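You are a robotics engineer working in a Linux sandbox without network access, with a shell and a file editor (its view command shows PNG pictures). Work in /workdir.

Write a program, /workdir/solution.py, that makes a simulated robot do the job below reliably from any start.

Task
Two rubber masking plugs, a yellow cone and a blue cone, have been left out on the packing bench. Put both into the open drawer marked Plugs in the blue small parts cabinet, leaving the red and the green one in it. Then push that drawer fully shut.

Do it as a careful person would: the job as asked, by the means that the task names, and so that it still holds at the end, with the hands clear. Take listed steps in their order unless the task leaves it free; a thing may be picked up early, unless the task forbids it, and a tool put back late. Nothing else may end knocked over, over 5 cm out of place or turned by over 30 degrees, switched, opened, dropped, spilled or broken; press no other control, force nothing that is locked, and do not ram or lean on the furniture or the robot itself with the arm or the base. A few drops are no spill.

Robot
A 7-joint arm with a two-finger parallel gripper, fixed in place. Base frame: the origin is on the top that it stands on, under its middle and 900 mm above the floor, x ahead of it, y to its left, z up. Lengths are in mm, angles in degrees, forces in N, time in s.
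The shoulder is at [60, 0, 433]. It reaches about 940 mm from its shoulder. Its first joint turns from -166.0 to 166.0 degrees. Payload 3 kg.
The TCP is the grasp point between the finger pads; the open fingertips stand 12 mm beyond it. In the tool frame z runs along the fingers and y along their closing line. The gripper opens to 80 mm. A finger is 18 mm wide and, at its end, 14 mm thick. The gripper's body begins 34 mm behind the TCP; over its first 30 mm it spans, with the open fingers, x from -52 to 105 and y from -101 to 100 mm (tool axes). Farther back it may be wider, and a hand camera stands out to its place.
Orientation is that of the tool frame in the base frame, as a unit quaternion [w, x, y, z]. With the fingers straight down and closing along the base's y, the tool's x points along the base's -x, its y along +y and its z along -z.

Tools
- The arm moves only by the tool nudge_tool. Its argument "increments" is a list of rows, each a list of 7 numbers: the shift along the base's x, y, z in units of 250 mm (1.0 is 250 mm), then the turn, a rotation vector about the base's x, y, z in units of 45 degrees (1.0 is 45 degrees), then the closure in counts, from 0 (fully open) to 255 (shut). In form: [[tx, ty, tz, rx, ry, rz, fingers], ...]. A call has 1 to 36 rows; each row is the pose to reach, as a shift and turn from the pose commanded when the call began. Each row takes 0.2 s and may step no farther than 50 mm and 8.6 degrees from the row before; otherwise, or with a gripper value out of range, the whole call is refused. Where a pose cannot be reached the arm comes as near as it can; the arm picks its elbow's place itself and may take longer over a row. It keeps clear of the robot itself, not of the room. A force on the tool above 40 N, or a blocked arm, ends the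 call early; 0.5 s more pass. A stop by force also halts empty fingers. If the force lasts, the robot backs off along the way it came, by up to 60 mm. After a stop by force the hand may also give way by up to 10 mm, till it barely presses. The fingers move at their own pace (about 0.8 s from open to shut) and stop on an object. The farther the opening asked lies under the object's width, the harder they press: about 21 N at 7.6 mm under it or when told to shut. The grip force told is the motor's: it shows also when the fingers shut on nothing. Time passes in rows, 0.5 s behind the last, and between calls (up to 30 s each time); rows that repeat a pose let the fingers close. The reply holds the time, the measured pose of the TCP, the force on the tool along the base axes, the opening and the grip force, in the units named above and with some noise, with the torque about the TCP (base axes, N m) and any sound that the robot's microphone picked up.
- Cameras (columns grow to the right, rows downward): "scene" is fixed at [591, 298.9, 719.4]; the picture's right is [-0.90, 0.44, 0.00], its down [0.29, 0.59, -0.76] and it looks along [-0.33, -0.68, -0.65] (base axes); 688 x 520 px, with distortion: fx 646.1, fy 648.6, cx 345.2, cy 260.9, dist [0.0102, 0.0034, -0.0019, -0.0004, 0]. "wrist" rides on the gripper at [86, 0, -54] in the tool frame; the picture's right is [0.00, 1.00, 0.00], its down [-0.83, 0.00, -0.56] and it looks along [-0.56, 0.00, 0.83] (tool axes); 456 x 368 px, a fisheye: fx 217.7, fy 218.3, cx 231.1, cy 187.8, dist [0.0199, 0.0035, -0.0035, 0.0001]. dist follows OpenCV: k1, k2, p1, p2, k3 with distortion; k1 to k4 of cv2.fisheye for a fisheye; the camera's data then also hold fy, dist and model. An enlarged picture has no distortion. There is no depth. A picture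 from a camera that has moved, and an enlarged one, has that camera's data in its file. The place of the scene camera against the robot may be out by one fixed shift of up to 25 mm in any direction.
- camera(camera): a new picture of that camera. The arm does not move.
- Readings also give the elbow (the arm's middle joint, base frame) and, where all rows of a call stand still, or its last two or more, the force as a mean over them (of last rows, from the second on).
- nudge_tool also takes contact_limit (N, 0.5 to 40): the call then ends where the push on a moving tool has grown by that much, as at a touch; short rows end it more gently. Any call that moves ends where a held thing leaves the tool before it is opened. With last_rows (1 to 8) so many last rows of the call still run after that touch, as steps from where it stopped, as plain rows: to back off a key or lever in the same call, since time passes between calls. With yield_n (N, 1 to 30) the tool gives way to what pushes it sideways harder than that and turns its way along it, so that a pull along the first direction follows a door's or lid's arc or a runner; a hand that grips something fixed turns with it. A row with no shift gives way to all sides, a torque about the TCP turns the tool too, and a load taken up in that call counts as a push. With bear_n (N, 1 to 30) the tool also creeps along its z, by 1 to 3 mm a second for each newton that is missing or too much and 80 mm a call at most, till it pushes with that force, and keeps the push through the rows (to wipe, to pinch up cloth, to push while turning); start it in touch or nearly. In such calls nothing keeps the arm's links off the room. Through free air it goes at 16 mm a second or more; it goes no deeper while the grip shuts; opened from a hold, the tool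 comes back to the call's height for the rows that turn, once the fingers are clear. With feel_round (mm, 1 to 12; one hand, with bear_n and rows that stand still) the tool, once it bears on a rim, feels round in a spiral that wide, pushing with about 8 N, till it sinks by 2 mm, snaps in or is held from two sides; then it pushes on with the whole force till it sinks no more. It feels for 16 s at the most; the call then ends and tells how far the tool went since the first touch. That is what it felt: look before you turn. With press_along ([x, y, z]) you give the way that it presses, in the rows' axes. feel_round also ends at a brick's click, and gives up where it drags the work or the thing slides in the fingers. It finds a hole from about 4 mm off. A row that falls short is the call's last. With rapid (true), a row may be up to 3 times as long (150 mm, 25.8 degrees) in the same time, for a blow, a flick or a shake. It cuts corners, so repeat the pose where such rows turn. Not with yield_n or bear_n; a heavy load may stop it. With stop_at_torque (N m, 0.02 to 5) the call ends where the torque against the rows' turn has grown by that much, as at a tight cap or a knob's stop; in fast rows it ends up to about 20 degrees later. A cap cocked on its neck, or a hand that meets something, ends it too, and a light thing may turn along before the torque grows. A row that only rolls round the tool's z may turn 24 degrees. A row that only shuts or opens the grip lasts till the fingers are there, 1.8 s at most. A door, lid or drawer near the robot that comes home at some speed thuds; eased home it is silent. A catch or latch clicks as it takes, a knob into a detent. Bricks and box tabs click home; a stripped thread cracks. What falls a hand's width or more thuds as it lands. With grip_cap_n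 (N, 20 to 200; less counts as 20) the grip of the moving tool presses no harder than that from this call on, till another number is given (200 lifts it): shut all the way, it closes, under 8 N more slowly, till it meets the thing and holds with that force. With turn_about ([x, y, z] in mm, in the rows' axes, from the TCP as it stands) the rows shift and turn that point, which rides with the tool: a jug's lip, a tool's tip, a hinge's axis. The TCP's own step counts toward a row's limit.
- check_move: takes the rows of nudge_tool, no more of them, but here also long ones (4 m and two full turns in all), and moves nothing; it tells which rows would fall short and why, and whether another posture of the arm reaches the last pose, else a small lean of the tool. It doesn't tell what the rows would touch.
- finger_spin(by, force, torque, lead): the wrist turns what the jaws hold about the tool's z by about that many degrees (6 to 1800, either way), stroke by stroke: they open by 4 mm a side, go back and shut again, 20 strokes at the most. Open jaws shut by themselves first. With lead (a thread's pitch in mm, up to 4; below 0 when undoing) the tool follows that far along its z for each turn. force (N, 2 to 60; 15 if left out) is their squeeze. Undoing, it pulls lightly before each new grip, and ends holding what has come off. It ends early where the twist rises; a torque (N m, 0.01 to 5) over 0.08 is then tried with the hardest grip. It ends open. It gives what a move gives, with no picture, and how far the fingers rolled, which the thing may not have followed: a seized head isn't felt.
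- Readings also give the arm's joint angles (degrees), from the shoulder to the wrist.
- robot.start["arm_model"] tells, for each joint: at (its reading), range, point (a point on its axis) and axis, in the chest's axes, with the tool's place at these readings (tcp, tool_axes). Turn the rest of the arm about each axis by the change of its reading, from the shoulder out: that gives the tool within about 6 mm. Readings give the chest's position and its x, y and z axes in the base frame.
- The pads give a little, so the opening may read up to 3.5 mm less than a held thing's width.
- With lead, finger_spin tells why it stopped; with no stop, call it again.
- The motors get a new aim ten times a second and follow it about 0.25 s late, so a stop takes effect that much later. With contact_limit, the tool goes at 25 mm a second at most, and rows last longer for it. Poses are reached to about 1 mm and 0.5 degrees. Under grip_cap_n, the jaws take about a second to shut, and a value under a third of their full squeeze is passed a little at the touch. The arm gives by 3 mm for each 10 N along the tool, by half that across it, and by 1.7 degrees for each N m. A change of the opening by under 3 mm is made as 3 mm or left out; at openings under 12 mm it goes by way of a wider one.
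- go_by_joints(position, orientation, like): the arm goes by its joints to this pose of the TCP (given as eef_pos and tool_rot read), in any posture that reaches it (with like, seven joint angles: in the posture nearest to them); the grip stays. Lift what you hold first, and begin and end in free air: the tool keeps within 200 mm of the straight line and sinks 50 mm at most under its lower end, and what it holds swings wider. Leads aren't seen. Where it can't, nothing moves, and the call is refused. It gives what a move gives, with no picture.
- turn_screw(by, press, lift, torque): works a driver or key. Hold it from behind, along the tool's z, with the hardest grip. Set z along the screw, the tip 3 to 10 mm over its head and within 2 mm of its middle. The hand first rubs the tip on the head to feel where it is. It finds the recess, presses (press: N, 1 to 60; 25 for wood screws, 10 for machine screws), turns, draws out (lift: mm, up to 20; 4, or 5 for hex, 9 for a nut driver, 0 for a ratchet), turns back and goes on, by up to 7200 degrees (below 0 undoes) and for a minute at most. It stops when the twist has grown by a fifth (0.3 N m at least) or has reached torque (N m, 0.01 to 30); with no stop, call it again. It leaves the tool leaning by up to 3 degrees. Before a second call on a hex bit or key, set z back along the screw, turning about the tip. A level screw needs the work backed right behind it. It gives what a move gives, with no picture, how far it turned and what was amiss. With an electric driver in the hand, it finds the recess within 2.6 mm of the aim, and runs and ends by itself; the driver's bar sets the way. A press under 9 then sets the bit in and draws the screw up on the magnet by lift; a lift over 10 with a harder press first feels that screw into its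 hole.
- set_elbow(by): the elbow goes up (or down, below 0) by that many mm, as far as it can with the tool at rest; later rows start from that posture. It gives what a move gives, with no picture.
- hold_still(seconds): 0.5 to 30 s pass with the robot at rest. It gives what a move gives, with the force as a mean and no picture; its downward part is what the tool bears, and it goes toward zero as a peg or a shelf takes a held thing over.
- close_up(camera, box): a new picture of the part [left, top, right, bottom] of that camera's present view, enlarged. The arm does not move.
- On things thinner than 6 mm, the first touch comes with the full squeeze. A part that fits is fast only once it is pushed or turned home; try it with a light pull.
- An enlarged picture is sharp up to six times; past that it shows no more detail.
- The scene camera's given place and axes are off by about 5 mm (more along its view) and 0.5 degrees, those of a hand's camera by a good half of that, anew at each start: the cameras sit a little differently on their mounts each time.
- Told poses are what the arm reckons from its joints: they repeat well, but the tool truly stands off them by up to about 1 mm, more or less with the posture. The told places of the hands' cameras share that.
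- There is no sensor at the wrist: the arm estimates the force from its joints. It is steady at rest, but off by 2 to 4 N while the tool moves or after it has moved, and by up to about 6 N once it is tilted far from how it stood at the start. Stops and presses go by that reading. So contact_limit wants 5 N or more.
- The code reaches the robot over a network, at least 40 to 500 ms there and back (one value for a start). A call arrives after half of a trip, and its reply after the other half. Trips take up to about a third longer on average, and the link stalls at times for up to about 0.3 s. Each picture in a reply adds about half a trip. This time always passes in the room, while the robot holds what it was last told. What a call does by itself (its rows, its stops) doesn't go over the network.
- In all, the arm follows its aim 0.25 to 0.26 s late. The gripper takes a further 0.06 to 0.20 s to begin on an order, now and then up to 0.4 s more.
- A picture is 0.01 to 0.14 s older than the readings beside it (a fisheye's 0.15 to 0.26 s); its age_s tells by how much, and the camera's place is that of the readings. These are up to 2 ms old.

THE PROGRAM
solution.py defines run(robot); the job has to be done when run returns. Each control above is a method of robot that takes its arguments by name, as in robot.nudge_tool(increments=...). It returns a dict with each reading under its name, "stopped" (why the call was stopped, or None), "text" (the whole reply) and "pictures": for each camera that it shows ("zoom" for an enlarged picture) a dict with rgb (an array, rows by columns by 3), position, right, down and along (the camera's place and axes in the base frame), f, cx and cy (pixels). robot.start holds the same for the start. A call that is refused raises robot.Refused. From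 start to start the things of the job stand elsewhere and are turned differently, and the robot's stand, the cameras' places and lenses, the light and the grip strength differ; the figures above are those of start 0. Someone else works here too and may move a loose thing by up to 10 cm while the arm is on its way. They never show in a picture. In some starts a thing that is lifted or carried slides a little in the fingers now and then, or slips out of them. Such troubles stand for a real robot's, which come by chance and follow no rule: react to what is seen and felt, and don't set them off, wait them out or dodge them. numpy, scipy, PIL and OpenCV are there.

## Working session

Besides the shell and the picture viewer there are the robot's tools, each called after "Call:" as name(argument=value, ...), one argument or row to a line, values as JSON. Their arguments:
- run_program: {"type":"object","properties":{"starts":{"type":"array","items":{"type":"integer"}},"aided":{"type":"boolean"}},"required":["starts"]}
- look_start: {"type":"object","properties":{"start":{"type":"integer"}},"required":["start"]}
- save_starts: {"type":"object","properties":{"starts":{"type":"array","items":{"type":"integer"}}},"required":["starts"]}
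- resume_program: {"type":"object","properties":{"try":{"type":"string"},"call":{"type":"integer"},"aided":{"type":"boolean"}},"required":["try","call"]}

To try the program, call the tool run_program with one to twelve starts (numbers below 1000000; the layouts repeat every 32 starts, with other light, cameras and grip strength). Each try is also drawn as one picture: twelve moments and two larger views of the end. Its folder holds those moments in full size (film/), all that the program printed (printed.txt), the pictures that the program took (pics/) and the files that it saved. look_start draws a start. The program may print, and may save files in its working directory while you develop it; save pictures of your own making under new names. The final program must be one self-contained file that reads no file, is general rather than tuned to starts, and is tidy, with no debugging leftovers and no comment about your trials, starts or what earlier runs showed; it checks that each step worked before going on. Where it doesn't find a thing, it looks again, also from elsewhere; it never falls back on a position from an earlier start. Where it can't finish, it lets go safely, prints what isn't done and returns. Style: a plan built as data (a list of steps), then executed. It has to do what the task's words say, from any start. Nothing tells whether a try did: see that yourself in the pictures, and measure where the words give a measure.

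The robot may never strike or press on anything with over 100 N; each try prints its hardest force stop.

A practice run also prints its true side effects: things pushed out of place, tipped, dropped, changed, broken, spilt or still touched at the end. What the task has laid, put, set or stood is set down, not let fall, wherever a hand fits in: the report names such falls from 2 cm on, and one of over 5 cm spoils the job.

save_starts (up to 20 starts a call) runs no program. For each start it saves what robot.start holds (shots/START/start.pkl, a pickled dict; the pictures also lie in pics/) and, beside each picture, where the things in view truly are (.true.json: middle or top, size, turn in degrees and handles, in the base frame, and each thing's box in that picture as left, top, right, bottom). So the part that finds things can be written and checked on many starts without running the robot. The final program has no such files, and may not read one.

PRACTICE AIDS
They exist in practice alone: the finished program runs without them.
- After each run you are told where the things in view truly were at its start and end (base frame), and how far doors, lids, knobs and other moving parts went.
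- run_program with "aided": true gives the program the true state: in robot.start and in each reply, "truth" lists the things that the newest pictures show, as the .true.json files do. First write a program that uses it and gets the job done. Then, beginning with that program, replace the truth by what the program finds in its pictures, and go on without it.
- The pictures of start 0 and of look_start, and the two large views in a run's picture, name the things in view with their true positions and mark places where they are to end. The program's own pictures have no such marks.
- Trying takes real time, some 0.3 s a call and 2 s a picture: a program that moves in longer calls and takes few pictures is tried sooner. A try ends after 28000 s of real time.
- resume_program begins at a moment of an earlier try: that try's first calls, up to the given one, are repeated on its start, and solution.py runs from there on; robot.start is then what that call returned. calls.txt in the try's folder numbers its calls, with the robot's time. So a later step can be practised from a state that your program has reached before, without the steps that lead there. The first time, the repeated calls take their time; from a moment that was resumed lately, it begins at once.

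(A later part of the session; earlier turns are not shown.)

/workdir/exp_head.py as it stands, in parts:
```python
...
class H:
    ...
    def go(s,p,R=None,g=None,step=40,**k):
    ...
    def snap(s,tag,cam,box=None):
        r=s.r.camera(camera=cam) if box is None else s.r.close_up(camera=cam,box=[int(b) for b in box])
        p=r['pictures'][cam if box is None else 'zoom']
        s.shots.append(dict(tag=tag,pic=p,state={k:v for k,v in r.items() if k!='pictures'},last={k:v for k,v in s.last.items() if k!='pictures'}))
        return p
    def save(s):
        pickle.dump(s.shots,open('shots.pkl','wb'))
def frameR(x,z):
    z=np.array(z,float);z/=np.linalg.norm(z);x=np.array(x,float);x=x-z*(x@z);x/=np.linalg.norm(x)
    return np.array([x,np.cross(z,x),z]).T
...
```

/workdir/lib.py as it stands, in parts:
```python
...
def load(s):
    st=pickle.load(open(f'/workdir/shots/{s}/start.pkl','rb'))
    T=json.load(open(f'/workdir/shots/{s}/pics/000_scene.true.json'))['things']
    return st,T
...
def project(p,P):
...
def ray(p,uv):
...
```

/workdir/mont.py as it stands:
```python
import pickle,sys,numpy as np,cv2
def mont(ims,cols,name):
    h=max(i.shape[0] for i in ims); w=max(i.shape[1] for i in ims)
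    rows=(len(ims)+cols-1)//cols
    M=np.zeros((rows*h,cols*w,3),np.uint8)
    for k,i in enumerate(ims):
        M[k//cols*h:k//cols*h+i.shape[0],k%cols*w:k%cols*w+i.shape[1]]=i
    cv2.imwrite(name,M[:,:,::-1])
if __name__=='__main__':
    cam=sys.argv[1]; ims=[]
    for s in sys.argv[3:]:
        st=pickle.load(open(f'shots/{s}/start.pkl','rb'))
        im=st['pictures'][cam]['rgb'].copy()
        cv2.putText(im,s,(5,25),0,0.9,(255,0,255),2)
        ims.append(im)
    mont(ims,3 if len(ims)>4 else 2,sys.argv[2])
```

```bash
cd /workdir; ls -la runs/005_start5 runs/005_start5/pics; head -30 runs/005_start5/printed.txt; cat runs/005_start5/calls.txt | head; python3 - <<'EOF'
from lib import *
from mont import mont
S=pickle.load(open('runs/005_start5/shots.pkl','rb'))
for s in S: print(s['tag'],{k:(v if k!='rgb' else v.shape) for k,v in s['pic'].items()})
print(S[1]['state'])
mont([s['pic']['rgb'] for s in S if s['tag'].startswith('hand')]+[S[0]['pic']['rgb']],3,'v/a.png')
EOF
```

```text
runs/005_start5:
total 16996
drwxr-xr-x 4 agent agent     4096 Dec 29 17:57 .
drwxr-xr-x 4 agent agent     4096 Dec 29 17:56 ..
-rw-r--r-- 1 agent agent      512 Jan  1  1970 calls.txt
drwxr-xr-x 2 agent agent     4096 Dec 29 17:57 film
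-rw-r--r-- 1 agent agent  1282280 Jan  1  1970 film.png
drwxr-xr-x 2 agent agent     4096 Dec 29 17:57 pics
-rw-r--r-- 1 agent agent     3633 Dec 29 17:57 printed.txt
-rw-r--r-- 1 agent agent 16088110 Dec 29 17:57 shots.pkl
-rw-r--r-- 1 agent agent     2688 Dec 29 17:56 solution.py

runs/005_start5/pics:
total 7856
drwxr-xr-x 2 agent agent   4096 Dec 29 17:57 .
drwxr-xr-x 4 agent agent   4096 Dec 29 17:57 ..
-rw-r--r-- 1 agent agent    273 Jan  1  1970 000_scene.json
-rw-r--r-- 1 agent agent 501773 Jan  1  1970 000_scene.png
-rw-r--r-- 1 agent agent    266 Jan  1  1970 000_wrist.json
-rw-r--r-- 1 agent agent 261475 Jan  1  1970 000_wrist.png
-rw-r--r-- 1 agent agent    273 Jan  1  1970 006_scene.json
-rw-r--r-- 1 agent agent 492119 Jan  1  1970 006_scene.png
-rw-r--r-- 1 agent agent    193 Jan  1  1970 007_zoom.json
-rw-r--r-- 1 agent agent 488754 Jan  1  1970 007_zoom.png
-rw-r--r-- 1 agent agent    195 Jan  1  1970 008_zoom.json
-rw-r--r-- 1 agent agent 438087 Jan  1  1970 008_zoom.png
-rw-r--r-- 1 agent agent    273 Jan  1  1970 011_scene.json
-rw-r--r-- 1 agent agent 492881 Jan  1  1970 011_scene.png
-rw-r--r-- 1 agent agent    195 Jan  1  1970 012_zoom.json
-rw-r--r-- 1 agent agent 489565 Jan  1  1970 012_zoom.png
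-rw-r--r-- 1 agent agent    195 Jan  1  1970 013_zoom.json
-rw-r--r-- 1 agent agent 441022 Jan  1  1970 013_zoom.png
-rw-r--r-- 1 agent agent    272 Jan  1  1970 017_scene.json
-rw-r--r-- 1 agent agent 496376 Jan  1  1970 017_scene.png
-rw-r--r-- 1 agent agent    195 Jan  1  1970 018_zoom.json
-rw-r--r-- 1 agent agent 499029 Jan  1  1970 018_zoom.png
-rw-r--r-- 1 agent agent    195 Jan  1  1970 019_zoom.json
-rw-r--r-- 1 agent agent 454479 Jan  1  1970 019_zoom.png
-rw-r--r-- 1 agent agent    273 Jan  1  1970 023_scene.json
-rw-r--r-- 1 agent agent 492975 Jan  1  1970 023_scene.png
-rw-r--r-- 1 agent agent    195 Jan  1  1970 024_zoom.json
-rw-r--r-- 1 agent agent 487734 Jan  1  1970 024_zoom.png
-rw-r--r-- 1 agent agent    195 Jan  1  1970 025_zoom.json
-rw-r--r-- 1 agent agent 437471 Jan  1  1970 025_zoom.png
-rw-r--r-- 1 agent agent    273 Jan  1  1970 029_scene.json
-rw-r--r-- 1 agent agent 500770 Jan  1  1970 029_scene.png
-rw-r--r-- 1 agent agent    195 Jan  1  1970 030_zoom.json
-rw-r--r-- 1 agent agent 504538 Jan  1  1970 030_zoom.png
-rw-r--r-- 1 agent agent    195 Jan  1  1970 031_zoom.json
-rw-r--r-- 1 agent agent 453201 Jan  1  1970 031_zoom.png
['Refused', 'start']
go [440 150 430] err [-0.2  0.3  0. ] 0.0 None [8.9, -24.7, 11.9, 143.7, 5.6, 60.6, 17.0] [0.9, -0.3, 0.0] []
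go [330 260 430] err [-0.7 -0.5 -0.3] 0.2 None [18.6, -33.5, 23.4, 148.8, 14.1, 63.2, 32.0] [0.0, -1.3, -0.6] []
go [330. 260. 230.] err [1.4 0.5 1. ] 0.1 None [71.4, -5.2, -32.0, 160.4, 72.2, 28.1, -131.8] [1.4, -1.0, 0.3] []
go [330. 260. 230.] err [-0.6  0.2 -0.8] 0.2 None [71.5, -5.0, -31.9, 160.6, 73.1, 28.0, -132.4] [1.9, 0.0, -0.2] []
t: 8.9
eef_pos: [329.4, 260.2, 229.2]
tool_rot: [-0.171, 0.758, -0.589, -0.222]
force: [1.9, 0.0, -0.2]
wrist_torque: [0.08, 0.18, 0.26]
grip_width: 79.9
grasp_force: 0.0
joint angles: [71.5, -5.0, -31.9, 160.6, 73.1, 28.0, -132.4]
elbow: [114.9, 26.0, 754.0]
joints allow a turn about the tool's z of: [250.0, -70.0]
chest position: [-0.0, 0.1, 432.9]
chest axes: [[1.0, 0.0, 0.0], [0.0, 1.0, 0.0], [0.0, 0.0, 1.0]]
go [330. 260. 230.] err [ 0.4 -0.5  0.4] 0.2 None [71.3, -5.2, -31.9, 160.6, 72.3, 28.1, -131.9] [0.8, 0.1, -0.4] []
go [330. 260. 230.] err [-0.7  0.1  0.2] 0.4 None [71.5, -5.3, -31.7, 160.8, 73.4, 27.5, -132.7] [1.2, 0.4, -0.5] []
t: 13.2
eef_pos: [329.3, 260.1, 230.2]
tool_rot: [-0.174, 0.759, -0.587, -0.22]
force: [1.2, 0.4, -0.5]
wrist_torque: [0.07, 0.26, 0.17]
grip_width: 20.4
grasp_force: 0.1
joint angles: [71.5, -5.3, -31.7, 160.8, 73.4, 27.5, -132.7]
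elbow: [113.9, 24.8, 754.1]
joints allow a turn about the tool's z of: [250.0, -70.0]
chest position: [-0.0, 0.1, 432.9]
1 1.9 s nudge_tool
2 3.7 s nudge_tool
3 7.7 s nudge_tool
4 8.9 s nudge_tool
5 9.2 s camera
6 9.7 s close_up
7 10.1 s close_up
8 12.0 s nudge_tool
9 13.2 s nudge_tool
10 13.5 s camera
full0 {'position': array([207.3, 739.9, 577.5]), 'right': array([-0.98, -0.2 ,  0.  ]), 'down': array([-0.11,  0.51, -0.85]), 'along': array([ 0.17, -0.83, -0.52]), 'f': 581.9, 'cx': 345.2, 'cy': 260.9, 'fy': 584.1, 'dist': array([ 0.01,  0.  , -0.  , -0.  ,  0.  ]), 'model': 'radial', 'age_s': 0.105, 'rgb': (520, 688, 3)}
hand0 {'position': array([207.3, 739.9, 577.5]), 'right': array([-0.98, -0.2 ,  0.  ]), 'down': array([-0.11,  0.51, -0.85]), 'along': array([ 0.17, -0.83, -0.52]), 'f': 1329.4, 'cx': 396.7, 'cy': 347.2, 'age_s': 0.1, 'rgb': (516, 688, 3)}
fing0 {'position': array([207.3, 739.9, 577.5]), 'right': array([-0.98, -0.2 ,  0.  ]), 'down': array([-0.11,  0.51, -0.85]), 'along': array([ 0.17, -0.83, -0.52]), 'f': 2502.7, 'cx': 439.1, 'cy': 193.1, 'age_s': 0.064, 'rgb': (516, 688, 3)}
full1 {'position': array([207.3, 739.9, 577.5]), 'right': array([-0.98, -0.2 ,  0.  ]), 'down': array([-0.11,  0.51, -0.85]), 'along': array([ 0.17, -0.83, -0.52]), 'f': 581.9, 'cx': 345.2, 'cy': 260.9, 'fy': 584.1, 'dist': array([ 0.01,  0.  , -0.  , -0.  ,  0.  ]), 'model': 'radial', 'age_s': 0.091, 'rgb': (520, 688, 3)}
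hand1 {'position': array([207.3, 739.9, 577.5]), 'right': array([-0.98, -0.2 ,  0.  ]), 'down': array([-0.11,  0.51, -0.85]), 'along': array([ 0.17, -0.83, -0.52]), 'f': 1329.4, 'cx': 396.7, 'cy': 347.2, 'age_s': 0.086, 'rgb': (516, 688, 3)}
fing1 {'position': array([207.3, 739.9, 577.5]), 'right': array([-0.98, -0.2 ,  0.  ]), 'down': array([-0.11,  0.51, -0.85]), 'along': array([ 0.17, -0.83, -0.52]), 'f': 2502.7, 'cx': 439.1, 'cy': 193.1, 'age_s': 0.061, 'rgb': (516, 688, 3)}
full2 {'position': array([207.3, 739.9, 577.5]), 'right': array([-0.98, -0.2 ,  0.  ]), 'down': array([-0.11,  0.51, -0.85]), 'along': array([ 0.17, -0.83, -0.52]), 'f': 581.9, 'cx': 345.2, 'cy': 260.9, 'fy': 584.1, 'dist': array([ 0.01,  0.  , -0.  , -0.  ,  0.  ]), 'model': 'radial', 'age_s': 0.08, 'rgb': (520, 688, 3)}
hand2 {'position': array([207.3, 739.9, 577.5]), 'right': array([-0.98, -0.2 ,  0.  ]), 'down': array([-0.11,  0.51, -0.85]), 'along': array([ 0.17, -0.83, -0.52]), 'f': 1329.4, 'cx': 396.7, 'cy': 347.2, 'age_s': 0.045, 'rgb': (516, 688, 3)}
fing2 {'position': array([207.3, 739.9, 577.5]), 'right': array([-0.98, -0.2 ,  0.  ]), 'down': array([-0.11,  0.51, -0.85]), 'along': array([ 0.17, -0.83, -0.52]), 'f': 2502.7, 'cx': 439.1, 'cy': 193.1, 'age_s': 0.086, 'rgb': (516, 688, 3)}
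full3 {'position': array([207.3, 739.9, 577.5]), 'right': array([-0.98, -0.2 ,  0.  ]), 'down': array([-0.11,  0.51, -0.85]), 'along': array([ 0.17, -0.83, -0.52]), 'f': 581.9, 'cx': 345.2, 'cy': 260.9, 'fy': 584.1, 'dist': array([ 0.01,  0.  , -0.  , -0.  ,  0.  ]), 'model': 'radial', 'age_s': 0.078, 'rgb': (520, 688, 3)}
hand3 {'position': array([207.3, 739.9, 577.5]), 'right': array([-0.98, -0.2 ,  0.  ]), 'down': array([-0.11,  0.51, -0.85]), 'along': array([ 0.17, -0.83, -0.52]), 'f': 1329.4, 'cx': 396.7, 'cy': 347.2, 'age_s': 0.073, 'rgb': (516, 688, 3)}
fing3 {'position': array([207.3, 739.9, 577.5]), 'right': array([-0.98, -0.2 ,  0.  ]), 'down': array([-0.11,  0.51, -0.85]), 'along': array([ 0.17, -0.83, -0.52]), 'f': 2502.7, 'cx': 439.1, 'cy': 193.1, 'age_s': 0.058, 'rgb': (516, 688, 3)}
full4 {'position': array([207.3, 739.9, 577.5]), 'right': array([-0.98, -0.2 ,  0.  ]), 'down': array([-0.11,  0.51, -0.85]), 'along': array([ 0.17, -0.83, -0.52]), 'f': 581.9, 'cx': 345.2, 'cy': 260.9, 'fy': 584.1, 'dist': array([ 0.01,  0.  , -0.  , -0.  ,  0.  ]), 'model': 'radial', 'age_s': 0.046, 'rgb': (520, 688, 3)}
hand4 {'position': array([207.3, 739.9, 577.5]), 'right': array([-0.98, -0.2 ,  0.  ]), 'down': array([-0.11,  0.51, -0.85]), 'along': array([ 0.17, -0.83, -0.52]), 'f': 1329.4, 'cx': 396.7, 'cy': 347.2, 'age_s': 0.051, 'rgb': (516, 688, 3)}
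fing4 {'position': array([207.3, 739.9, 577.5]), 'right': array([-0.98, -0.2 ,  0.  ]), 'down': array([-0.11,  0.51, -0.85]), 'along': array([ 0.17, -0.83, -0.52]), 'f': 2502.7, 'cx': 439.1, 'cy': 193.1, 'age_s': 0.092, 'rgb': (516, 688, 3)}
{'stopped': None, 'text': '2.28 times; it has an f, cx and cy of its own', '2.28 times; it has an f, cx and cy of its own': '', 'truth': [{'name': 'masking cone', 'centre': [319.0, 145.0, 13.0], 'size': [22.0, 22.0, 26.0], 'yaw': 160.0, 'tilt': 0, 'foot_top_z': [0.0, 26.0]}, {'name': 'parts plugs', 'top': [536.0, 189.0, 21.0], 'size': [100.0, 170.0], 'yaw': -135.0}, {'name': 'masking cone', 'centre': [354.0, 305.0, 13.0], 'size': [22.0, 22.0, 26.0], 'yaw': 47.0, 'tilt': 0, 'foot_top_z': [0.0, 26.0]}, {'name': 'plugs parts drawer', 'centre': [512.0, 213.0, 40.0], 'handles': [[442.0, 283.0, 39.0]], 'moves': 'slides', 'axis': [-0.71, 0.71, 0.0], 'now': 130.0, 'shut_open': [0.0, 152.0]}, {'name': 'packing paper wad', 'centre': [352.0, 401.0, 21.0], 'corners': [[316.0, 416.0, 29.0], [312.0, 376.0, 23.0], [386.0, 376.0, 12.0], [386.0, 428.0, 25.0]], 'top_z': 45.0}, {'name': 'sample box', 'centre': [182.0, 284.0, 22.0], 'size': [75.0, 110.0, 44.0], 'yaw': -145.0, 'tilt': 0, 'foot_top_z': [0.0, 44.0]}, {'name': 'masking cone', 'centre': [509.0, 220.0, 34.0], 'size': [22.0, 22.0, 26.0], 'yaw': -135.0, 'tilt': 0, 'foot_top_z': [21.0, 47.0]}, {'name': 'pins parts drawer', 'centre': [489.0, 6.0, 212.0], 'handles': [[419.0, 76.0, 211.0]], 'moves': 'slides', 'axis': [-0.71, 0.71, 0.0], 'now': 0.0, 'shut_open': [0.0, 152.0]}, {'name': 'size six parts drawer', 'centre': [489.0, 6.0, 298.0], 'handles': [[419.0, 76.0, 297.0]], 'moves': 'slides', 'axis': [-0.71, 0.71, 0.0], 'now': 0.0, 'shut_open': [0.0, 152.0]}, {'name': 'rivets parts drawer', 'centre':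 [604.0, 121.0, 212.0], 'handles': [[534.0, 192.0, 211.0]], 'moves': 'slides', 'axis': [-0.71, 0.71, 0.0], 'now': 0.0, 'shut_open': [0.0, 152.0]}, {'name': 'size five parts drawer', 'centre': [604.0, 121.0, 298.0], 'handles': [[534.0, 192.0, 297.0]], 'moves': 'slides', 'axis': [-0.71, 0.71, 0.0], 'now': 0.0, 'shut_open': [0.0, 152.0]}, {'name': 'ties parts drawer', 'centre': [489.0, 6.0, 126.0], 'handles': [[419.0, 76.0, 125.0]], 'moves': 'slides', 'axis': [-0.71, 0.71, 0.0], 'now': 0.0, 'shut_open': [0.0, 152.0]}, {'name': 'masking cone', 'centre': [564.0, 160.0, 34.0], 'size': [22.0, 22.0, 26.0], 'yaw': -138.0, 'tilt': 0, 'foot_top_z': [21.0, 47.0]}, {'name': 'clips parts drawer', 'centre': [604.0, 121.0, 126.0], 'handles': [[534.0, 192.0, 125.0]], 'moves': 'slides', 'axis': [-0.71, 0.71, 0.0], 'now': 0.0, 'shut_open': [0.0, 152.0]}, {'name': 'shims parts drawer', 'centre': [489.0, 6.0, 40.0], 'handles': [[419.0, 76.0, 39.0]], 'moves': 'slides', 'axis': [-0.71, 0.71, 0.0], 'now': -0.0, 'shut_open': [0.0, 152.0]}, {'name': 'springs parts drawer', 'centre': [374.0, -109.0, 212.0], 'handles': [[303.0, -39.0, 211.0]], 'moves': 'slides', 'axis': [-0.71, 0.71, 0.0], 'now': 0.0, 'shut_open': [0.0, 152.0]}]}
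```

View /workdir/v/a.png

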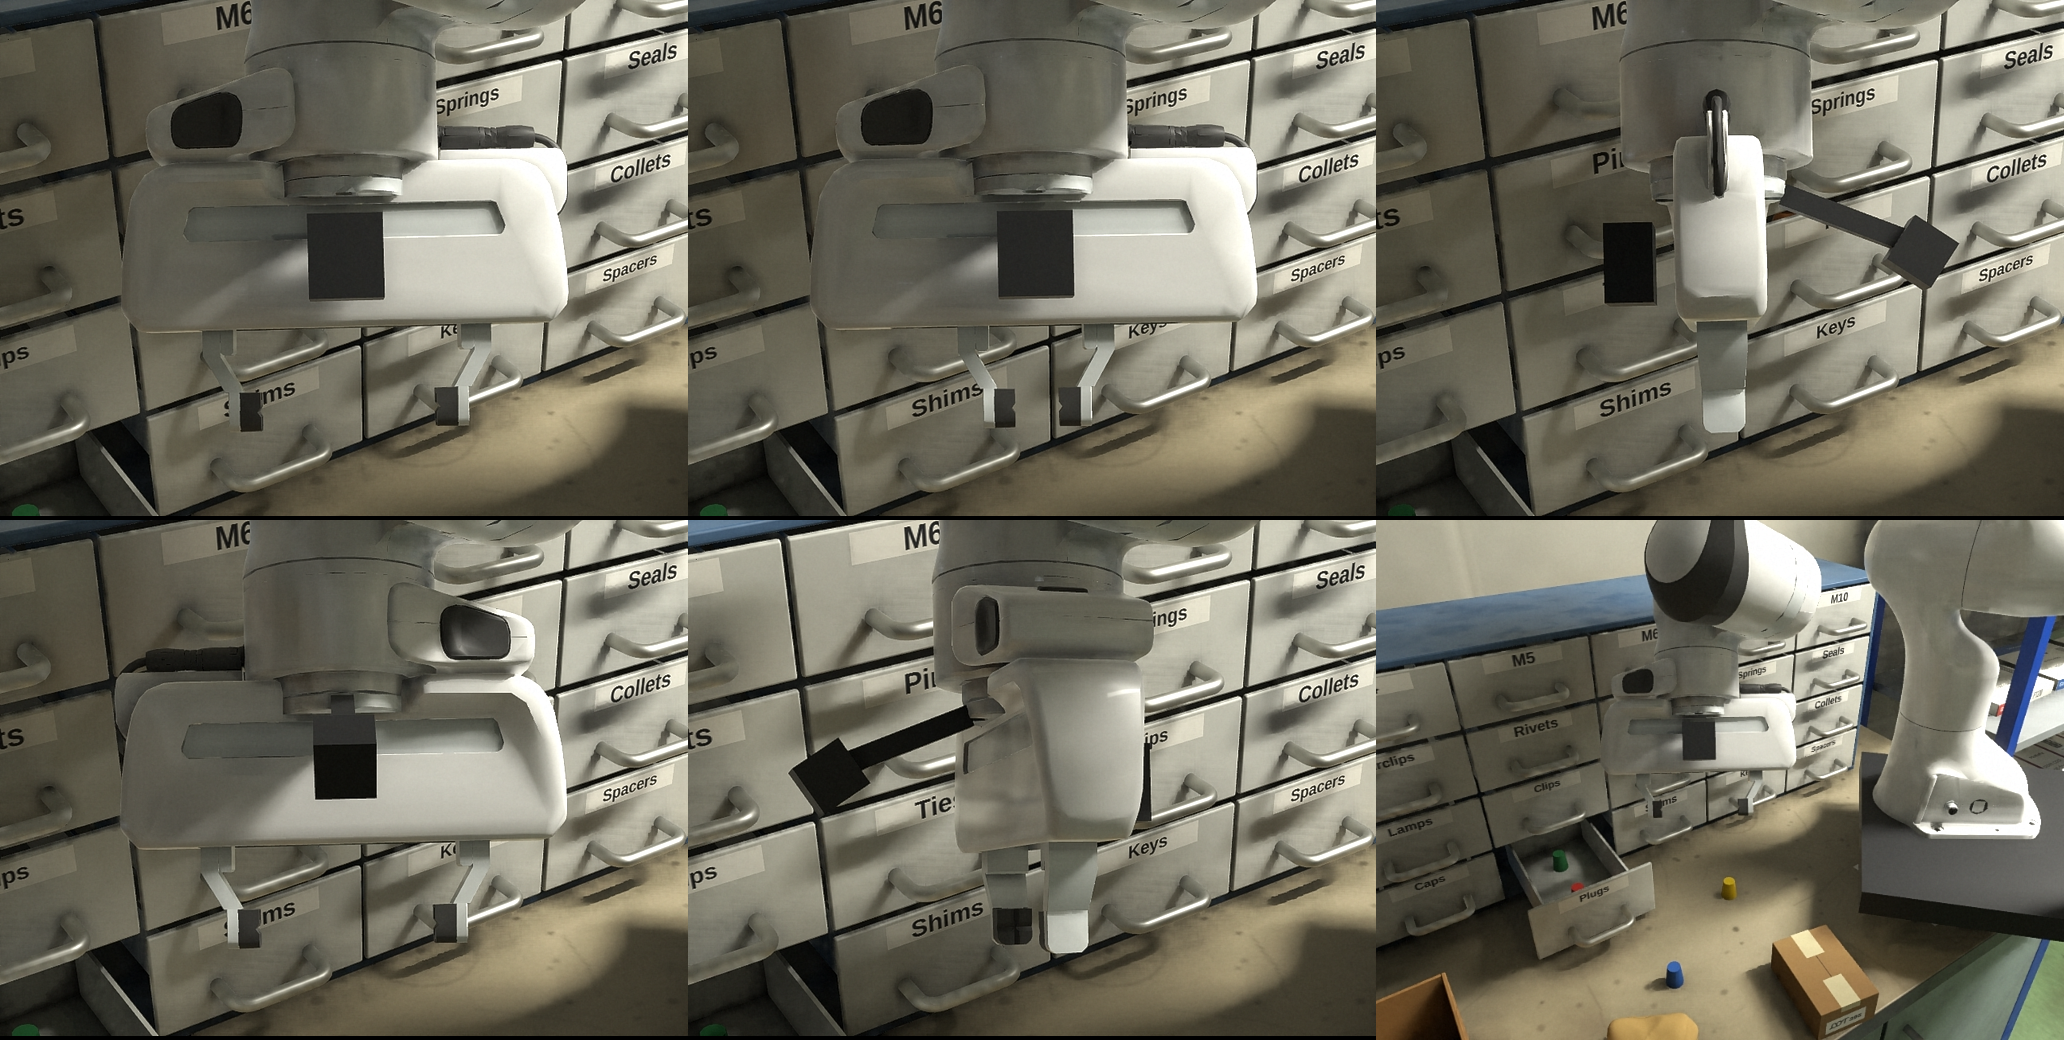

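```bash
cd /workdir; cat exp_head.py > solution.py; cat >> solution.py <<'EOF'
def run(robot):
    h=H(robot)
    o=np.array([512.4,212.8,0]); a=np.array([-1,1,0])/2**.5; F=np.array([[a[1],-a[0],0],a,[0,0,1]]).T
    W=lambda p:o+F@np.array(p,float)
    RR=lambda x,z=(0,0,-1):F@frameR(x,z)
    h.go(W([-100,140,420]))
    h.go(W([-100,140,330]),RR([0,1,0]))
    h.snap('A0','wrist')
    for i,(p,x) in enumerate([([0,110,200],[0,1,0]),([0,50,130],[0,1,0]),([0,150,90],[0,1,0]),([-100,130,130],[-1,1,0]),([-130,110,70],[-1,0.3,0]),([60,130,120],[0.3,1,0])]):
        if i==5: h.go(W([-100,130,160]),RR([-1,1,0]))
        h.go(W(p),RR(x))
        h.snap(f'full{i}','wrist')
        h.snap(f'z{i}','wrist',[78,20,378,262])
    h.snap('s','scene',[100,280,320,446])
    h.save()
EOF
```

```text
(no output)
```

Call:
run_program(
  starts=[5],
)

```text
start 5: the program ran to its end; ended at 25 s after 23 calls; force stops 0; side effects: none; picture: runs/006_start5/film.png
truly, at the start (base frame, mm): masking cone middle [319.0, 145.0, 13.0], turned 160.0 degrees; parts plugs top [536.0, 189.0, 21.0], turned -135.0 degrees; masking cone middle [354.0, 305.0, 13.0], turned 47.0 degrees; plugs parts drawer middle [512.0, 213.0, 40.0], slid to 130.0 (shut 0.0, open 152.0); size six parts drawer middle [489.0, 6.0, 298.0], slid to 0.0 (shut 0.0, open 152.0); size five parts drawer middle [604.0, 121.0, 298.0], slid to 0.0 (shut 0.0, open 152.0); pins parts drawer middle [489.0, 6.0, 212.0], slid to 0.0 (shut 0.0, open 152.0); size eight parts drawer middle [374.0, -109.0, 298.0], slid to 0.0 (shut 0.0, open 152.0); rivets parts drawer middle [604.0, 121.0, 212.0], slid to 0.0 (shut 0.0, open 152.0); springs parts drawer middle [374.0, -109.0, 212.0], slid to 0.0 (shut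 0.0, open 152.0); ties parts drawer middle [489.0, 6.0, 126.0], slid to 0.0 (shut 0.0, open 152.0); clips parts drawer middle [604.0, 121.0, 126.0], slid to 0.0 (shut 0.0, open 152.0); tips parts drawer middle [374.0, -109.0, 126.0], slid to 0.0 (shut 0.0, open 152.0); spray nozzle middle [371.0, -106.0, 128.0], turned -147.0 degrees; size four parts drawer middle [719.0, 236.0, 298.0], slid to 0.0 (shut 0.0, open 152.0); spray nozzle middle [427.0, -164.0, 128.0], turned -131.0 degrees
truly, at the end (base frame, mm): masking cone middle [319.0, 145.0, 13.0], turned 160.0 degrees; masking cone middle [354.0, 305.0, 13.0], turned 47.0 degrees; plugs parts drawer middle [512.0, 213.0, 40.0], slid to 130.0 (shut 0.0, open 152.0); packing paper wad middle [352.0, 401.0, 21.0]; masking cone middle [564.0, 160.0, 34.0], turned -138.0 degrees; shipping carton middle [580.0, 566.0, 50.0], turned -135.0 degrees; clips parts drawer middle [604.0, 121.0, 126.0], slid to 0.0 (shut 0.0, open 152.0); lamps parts drawer middle [719.0, 236.0, 126.0], slid to 0.0 (shut 0.0, open 152.0); rivets parts drawer middle [604.0, 121.0, 212.0], slid to 0.0 (shut 0.0, open 152.0); caps parts drawer middle [719.0, 236.0, 40.0], slid to -0.0 (shut 0.0, open 152.0); circlips parts drawer middle [719.0, 236.0, 212.0], slid to 0.0 (shut 0.0, open 152.0); sample box middle [182.0, 284.0, 22.0], turned -145.0 degrees; size five parts drawer middle [604.0, 121.0, 298.0], slid to 0.0 (shut 0.0, open 152.0); size four parts drawer middle [719.0, 236.0, 298.0], slid to 0.0 (shut 0.0, open 152.0); shims parts drawer middle [489.0, 6.0, 40.0], slid to -0.0 (shut 0.0, open 152.0); fuses parts drawer middle [835.0, 352.0, 126.0], slid to 0.0 (shut 0.0, open 152.0)
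truly, parts that move: plugs parts drawer slides from 0 (shut) to 152 (open) mm: 130 at the start, 130 to 130 on the way, 130 at the end; size six parts drawer slides from 0 (shut) to 152 (open) mm: 0 at the start, 0 to 0 on the way, 0 at the end; size five parts drawer slides from 0 (shut) to 152 (open) mm: 0 at the start, 0 to 0 on the way, 0 at the end; pins parts drawer slides from 0 (shut) to 152 (open) mm: 0 at the start, 0 to 0 on the way, 0 at the end; size eight parts drawer slides from 0 (shut) to 152 (open) mm: 0 at the start, 0 to 0 on the way, 0 at the end; rivets parts drawer slides from 0 (shut) to 152 (open) mm: 0 at the start, 0 to 0 on the way, 0 at the end; springs parts drawer slides from 0 (shut) to 152 (open) mm: 0 at the start, 0 to 0 on the way, 0 at the end; ties parts drawer slides from 0 (shut) to 152 (open) mm: 0 at the start, 0 to 0 on the way, 0 at the end
go [342.69 241.08 420.  ] err [-0.79  0.12  0.6 ] 0.1 None [17.2, -33.2, 22.0, 150.3, 13.4, 61.6, 29.4] [-0.9, -1.1, -0.8] []
go [342.69 241.08 330.  ] err [ 0.71 -0.58 -0.3 ] 0.3 None [8.0, -25.9, 34.4, 157.5, 19.8, 46.0, 70.4] [-0.1, -0.9, -0.3] []
go [434.62 290.58 200.  ] err [0.38 0.72 0.  ] 0.3 None [1.2, 16.2, 33.8, 141.7, -20.0, 26.1, 97.3] [-0.9, -1.3, -0.6] []
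go [477.04 248.16 130.  ] err [-0.14 -0.66  0.1 ] 0.4 None [4.0, 28.2, 21.8, 136.8, -30.9, 19.4, 98.1] [-0.2, -0.4, -0.7] []
go [406.33 318.87  90.  ] err [-0.23  0.53  0.  ] 0.4 None [28.0, 32.1, 10.0, 137.4, -26.7, 12.3, 107.5] [-0.3, -1.4, -0.6] []
go [349.77 234.01 130.  ] err [-0.17 -0.61 -0.2 ] 0.5 None [15.0, 18.2, 15.0, 156.4, -38.1, 7.2, 67.3] [0.4, -1.0, -1.1] []
go [342.69 198.66  70.  ] err [0.41 0.64 0.  ] 0.3 None [30.1, 30.7, -7.4, 151.3, -64.4, -4.0, 59.4] [-0.4, -1.4, 0.0] []
go [349.77 234.01 160.  ] err [-0.27 -0.11 -0.1 ] 0.5 None [6.4, 11.6, 26.3, 158.8, -26.4, 12.1, 58.5] [0.4, -0.5, -1.0] []
go [462.9  347.15 120.  ] err [-0.    0.65  0.5 ] 0.3 None [32.8, 31.7, 6.7, 128.5, -10.1, 20.1, 109.6] [-0.6, -0.8, 0.7] []
```

```bash
cd /workdir; python3 - <<'EOF'
from lib import *
from mont import mont
S=pickle.load(open('runs/006_start5/shots.pkl','rb'))
for s in S[1:5]: print(s['tag'],{k:(v if k!='rgb' else v.shape) for k,v in s['pic'].items()}, s['state']['text'][:100])
mont([s['pic']['rgb'] for s in S if s['tag'][0]=='z'],3,'v/a.png')
mont([s['pic']['rgb'] for s in S if s['tag'][0]=='f'],3,'v/b.png')
EOF
```

```text
full0 {'position': array([373.5, 352.6, 254.4]), 'right': array([0.71, 0.71, 0.  ]), 'down': array([ 0.58, -0.59,  0.56]), 'along': array([ 0.4 , -0.4 , -0.83]), 'f': 217.7, 'cx': 231.1, 'cy': 187.8, 'fy': 218.3, 'dist': array([ 0.02,  0.  , -0.  ,  0.  ]), 'model': 'fisheye', 'age_s': 0.191, 'rgb': (368, 456, 3)} taken
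z0 {'position': array([373.6, 352.6, 254.5]), 'right': array([0.71, 0.71, 0.  ]), 'down': array([ 0.58, -0.59,  0.56]), 'along': array([ 0.4 , -0.4 , -0.83]), 'f': 213.6, 'cx': 235.0, 'cy': 311.1, 'age_s': 0.176, 'rgb': (456, 456, 3)} 0.98 times; it has an f, cx and cy of its own
full1 {'position': array([415.5, 309.2, 184.2]), 'right': array([0.71, 0.71, 0.  ]), 'down': array([ 0.58, -0.59,  0.56]), 'along': array([ 0.4 , -0.39, -0.83]), 'f': 217.7, 'cx': 231.1, 'cy': 187.8, 'fy': 218.3, 'dist': array([ 0.02,  0.  , -0.  ,  0.  ]), 'model': 'fisheye', 'age_s': 0.175, 'rgb': (368, 456, 3)} taken
z1 {'position': array([415.4, 309.2, 184.3]), 'right': array([0.71, 0.71, 0.  ]), 'down': array([ 0.58, -0.59,  0.56]), 'along': array([ 0.4 , -0.4 , -0.83]), 'f': 213.6, 'cx': 235.0, 'cy': 311.1, 'age_s': 0.18, 'rgb': (456, 456, 3)} 0.98 times; it has an f, cx and cy of its own
```

View /workdir/v/a.png

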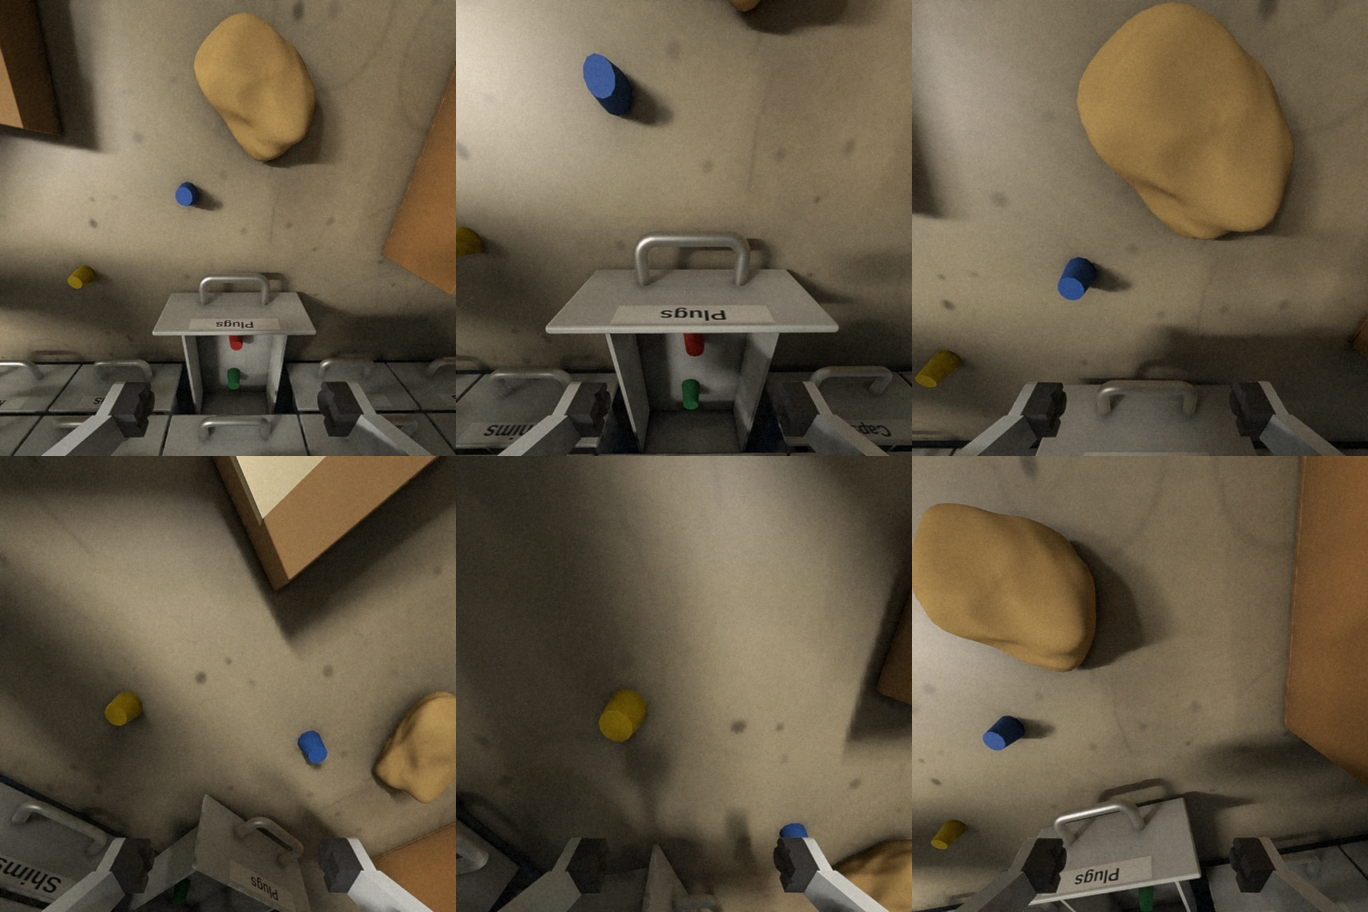

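View /workdir/v/b.png

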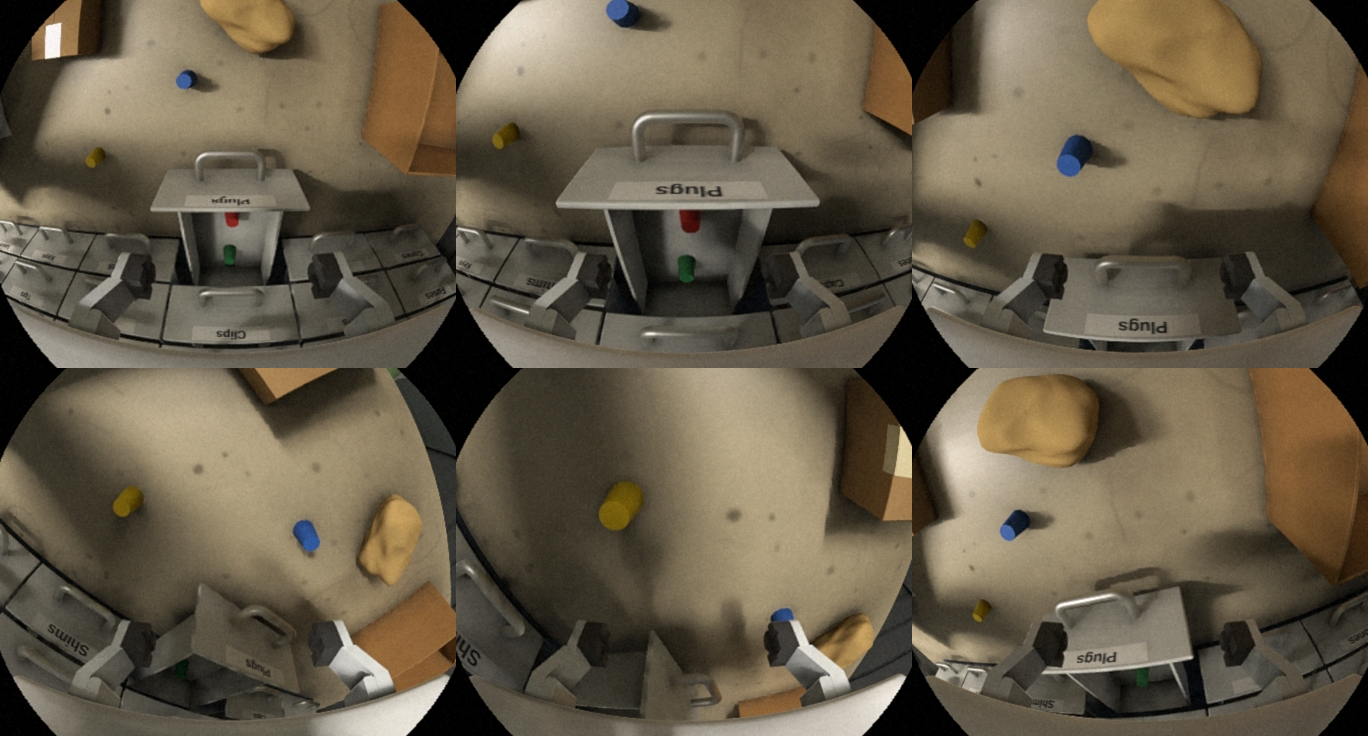

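```bash
cd /workdir; cat >> lib.py <<'EOF'
def tri(obs):
    A=np.zeros((3,3));b=np.zeros(3)
    for p,uv in obs:
        r=ray(p,uv);M=np.eye(3)-np.outer(r,r);A+=M;b+=M@np.array(p['position'])
    X=np.linalg.solve(A,b);return X,[float(np.linalg.norm(project(p,X)-uv).round(1)) for p,uv in obs]
def boxedges(lo,hi):
    c=[[(lo,hi)[i>>k&1][k] for k in range(3)] for i in range(8)]
    return [(c[i],c[i^(1<<k)]) for i in range(8) for k in range(3) if not i>>k&1]
def draw(p,edges,o,F,sc=3,col=(0,255,0),im=None,gamma=0.7):
    if im is None:
        im=cv2.resize((255*(p['rgb']/255.)**gamma).astype(np.uint8),None,fx=sc,fy=sc,interpolation=cv2.INTER_CUBIC)
    for a,b in edges:
        P=np.linspace(a,b,20)@F.T+o
        uv=(project(p,P)+.5)*sc-.5
        cv2.polylines(im,[np.round(uv*16).astype(np.int32)],False,col,1,cv2.LINE_AA,4)
    return im
EOF
python3 - <<'EOF'
from lib import *
from mont import mont
S={s['tag']:s['pic'] for s in pickle.load(open('runs/006_start5/shots.pkl','rb'))}
o=np.array([512.4,212.8,0]); a=np.array([-1,1,0])/2**.5; F=np.array([[a[1],-a[0],0],a,[0,0,1]]).T
L=lambda x:((x[0]-o)@F,x[1])
print(L(tri([(S['full0'],(151,209)),(S['full1'],(101,204)),(S['full2'],(1044-912,330))])))
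print(L(tri([(S['full0'],(309,209)),(S['full1'],(362,204)),(S['full2'],(1241-912,332)),(S['full5'],(1193-912,657-368))])))
print(L(tri([(S['full0'],(167,170)),(S['full1'],(139,148)),(S['full3'],(201,586-368)),(S['full4'],(652-456,631-368))])))
print(L(tri([(S['full0'],(295,170)),(S['full1'],(323,148)),(S['full5'],(1184-912,588-368))])))
print('side wall',L(tri([(S['full0'],(178,211)),(S['full1'],(607-456,208))])))
E=boxedges([-80,59,3],[80,63,85])+boxedges([-54,-120,18],[54,59,70])
mont([draw(S[k],E,o,F,2) for k in ['full0','full1','full3','z1']],2,'v/a.png')
EOF
```

```text
(array([-79.44,  63.28,  93.11]), [0.4, 0.8, 0.2])
(array([79.09, 63.37, 93.97]), [0.7, 0.9, 1.0, 0.4])
(array([-79.66,  66.69,  19.79]), [0.6, 0.7, 2.0, 2.0])
(array([82.05, 64.61, 17.7 ]), [0.4, 2.2, 1.5])
side wall (array([-62.37,  33.45,  59.7 ]), [0.5, 0.7])
```

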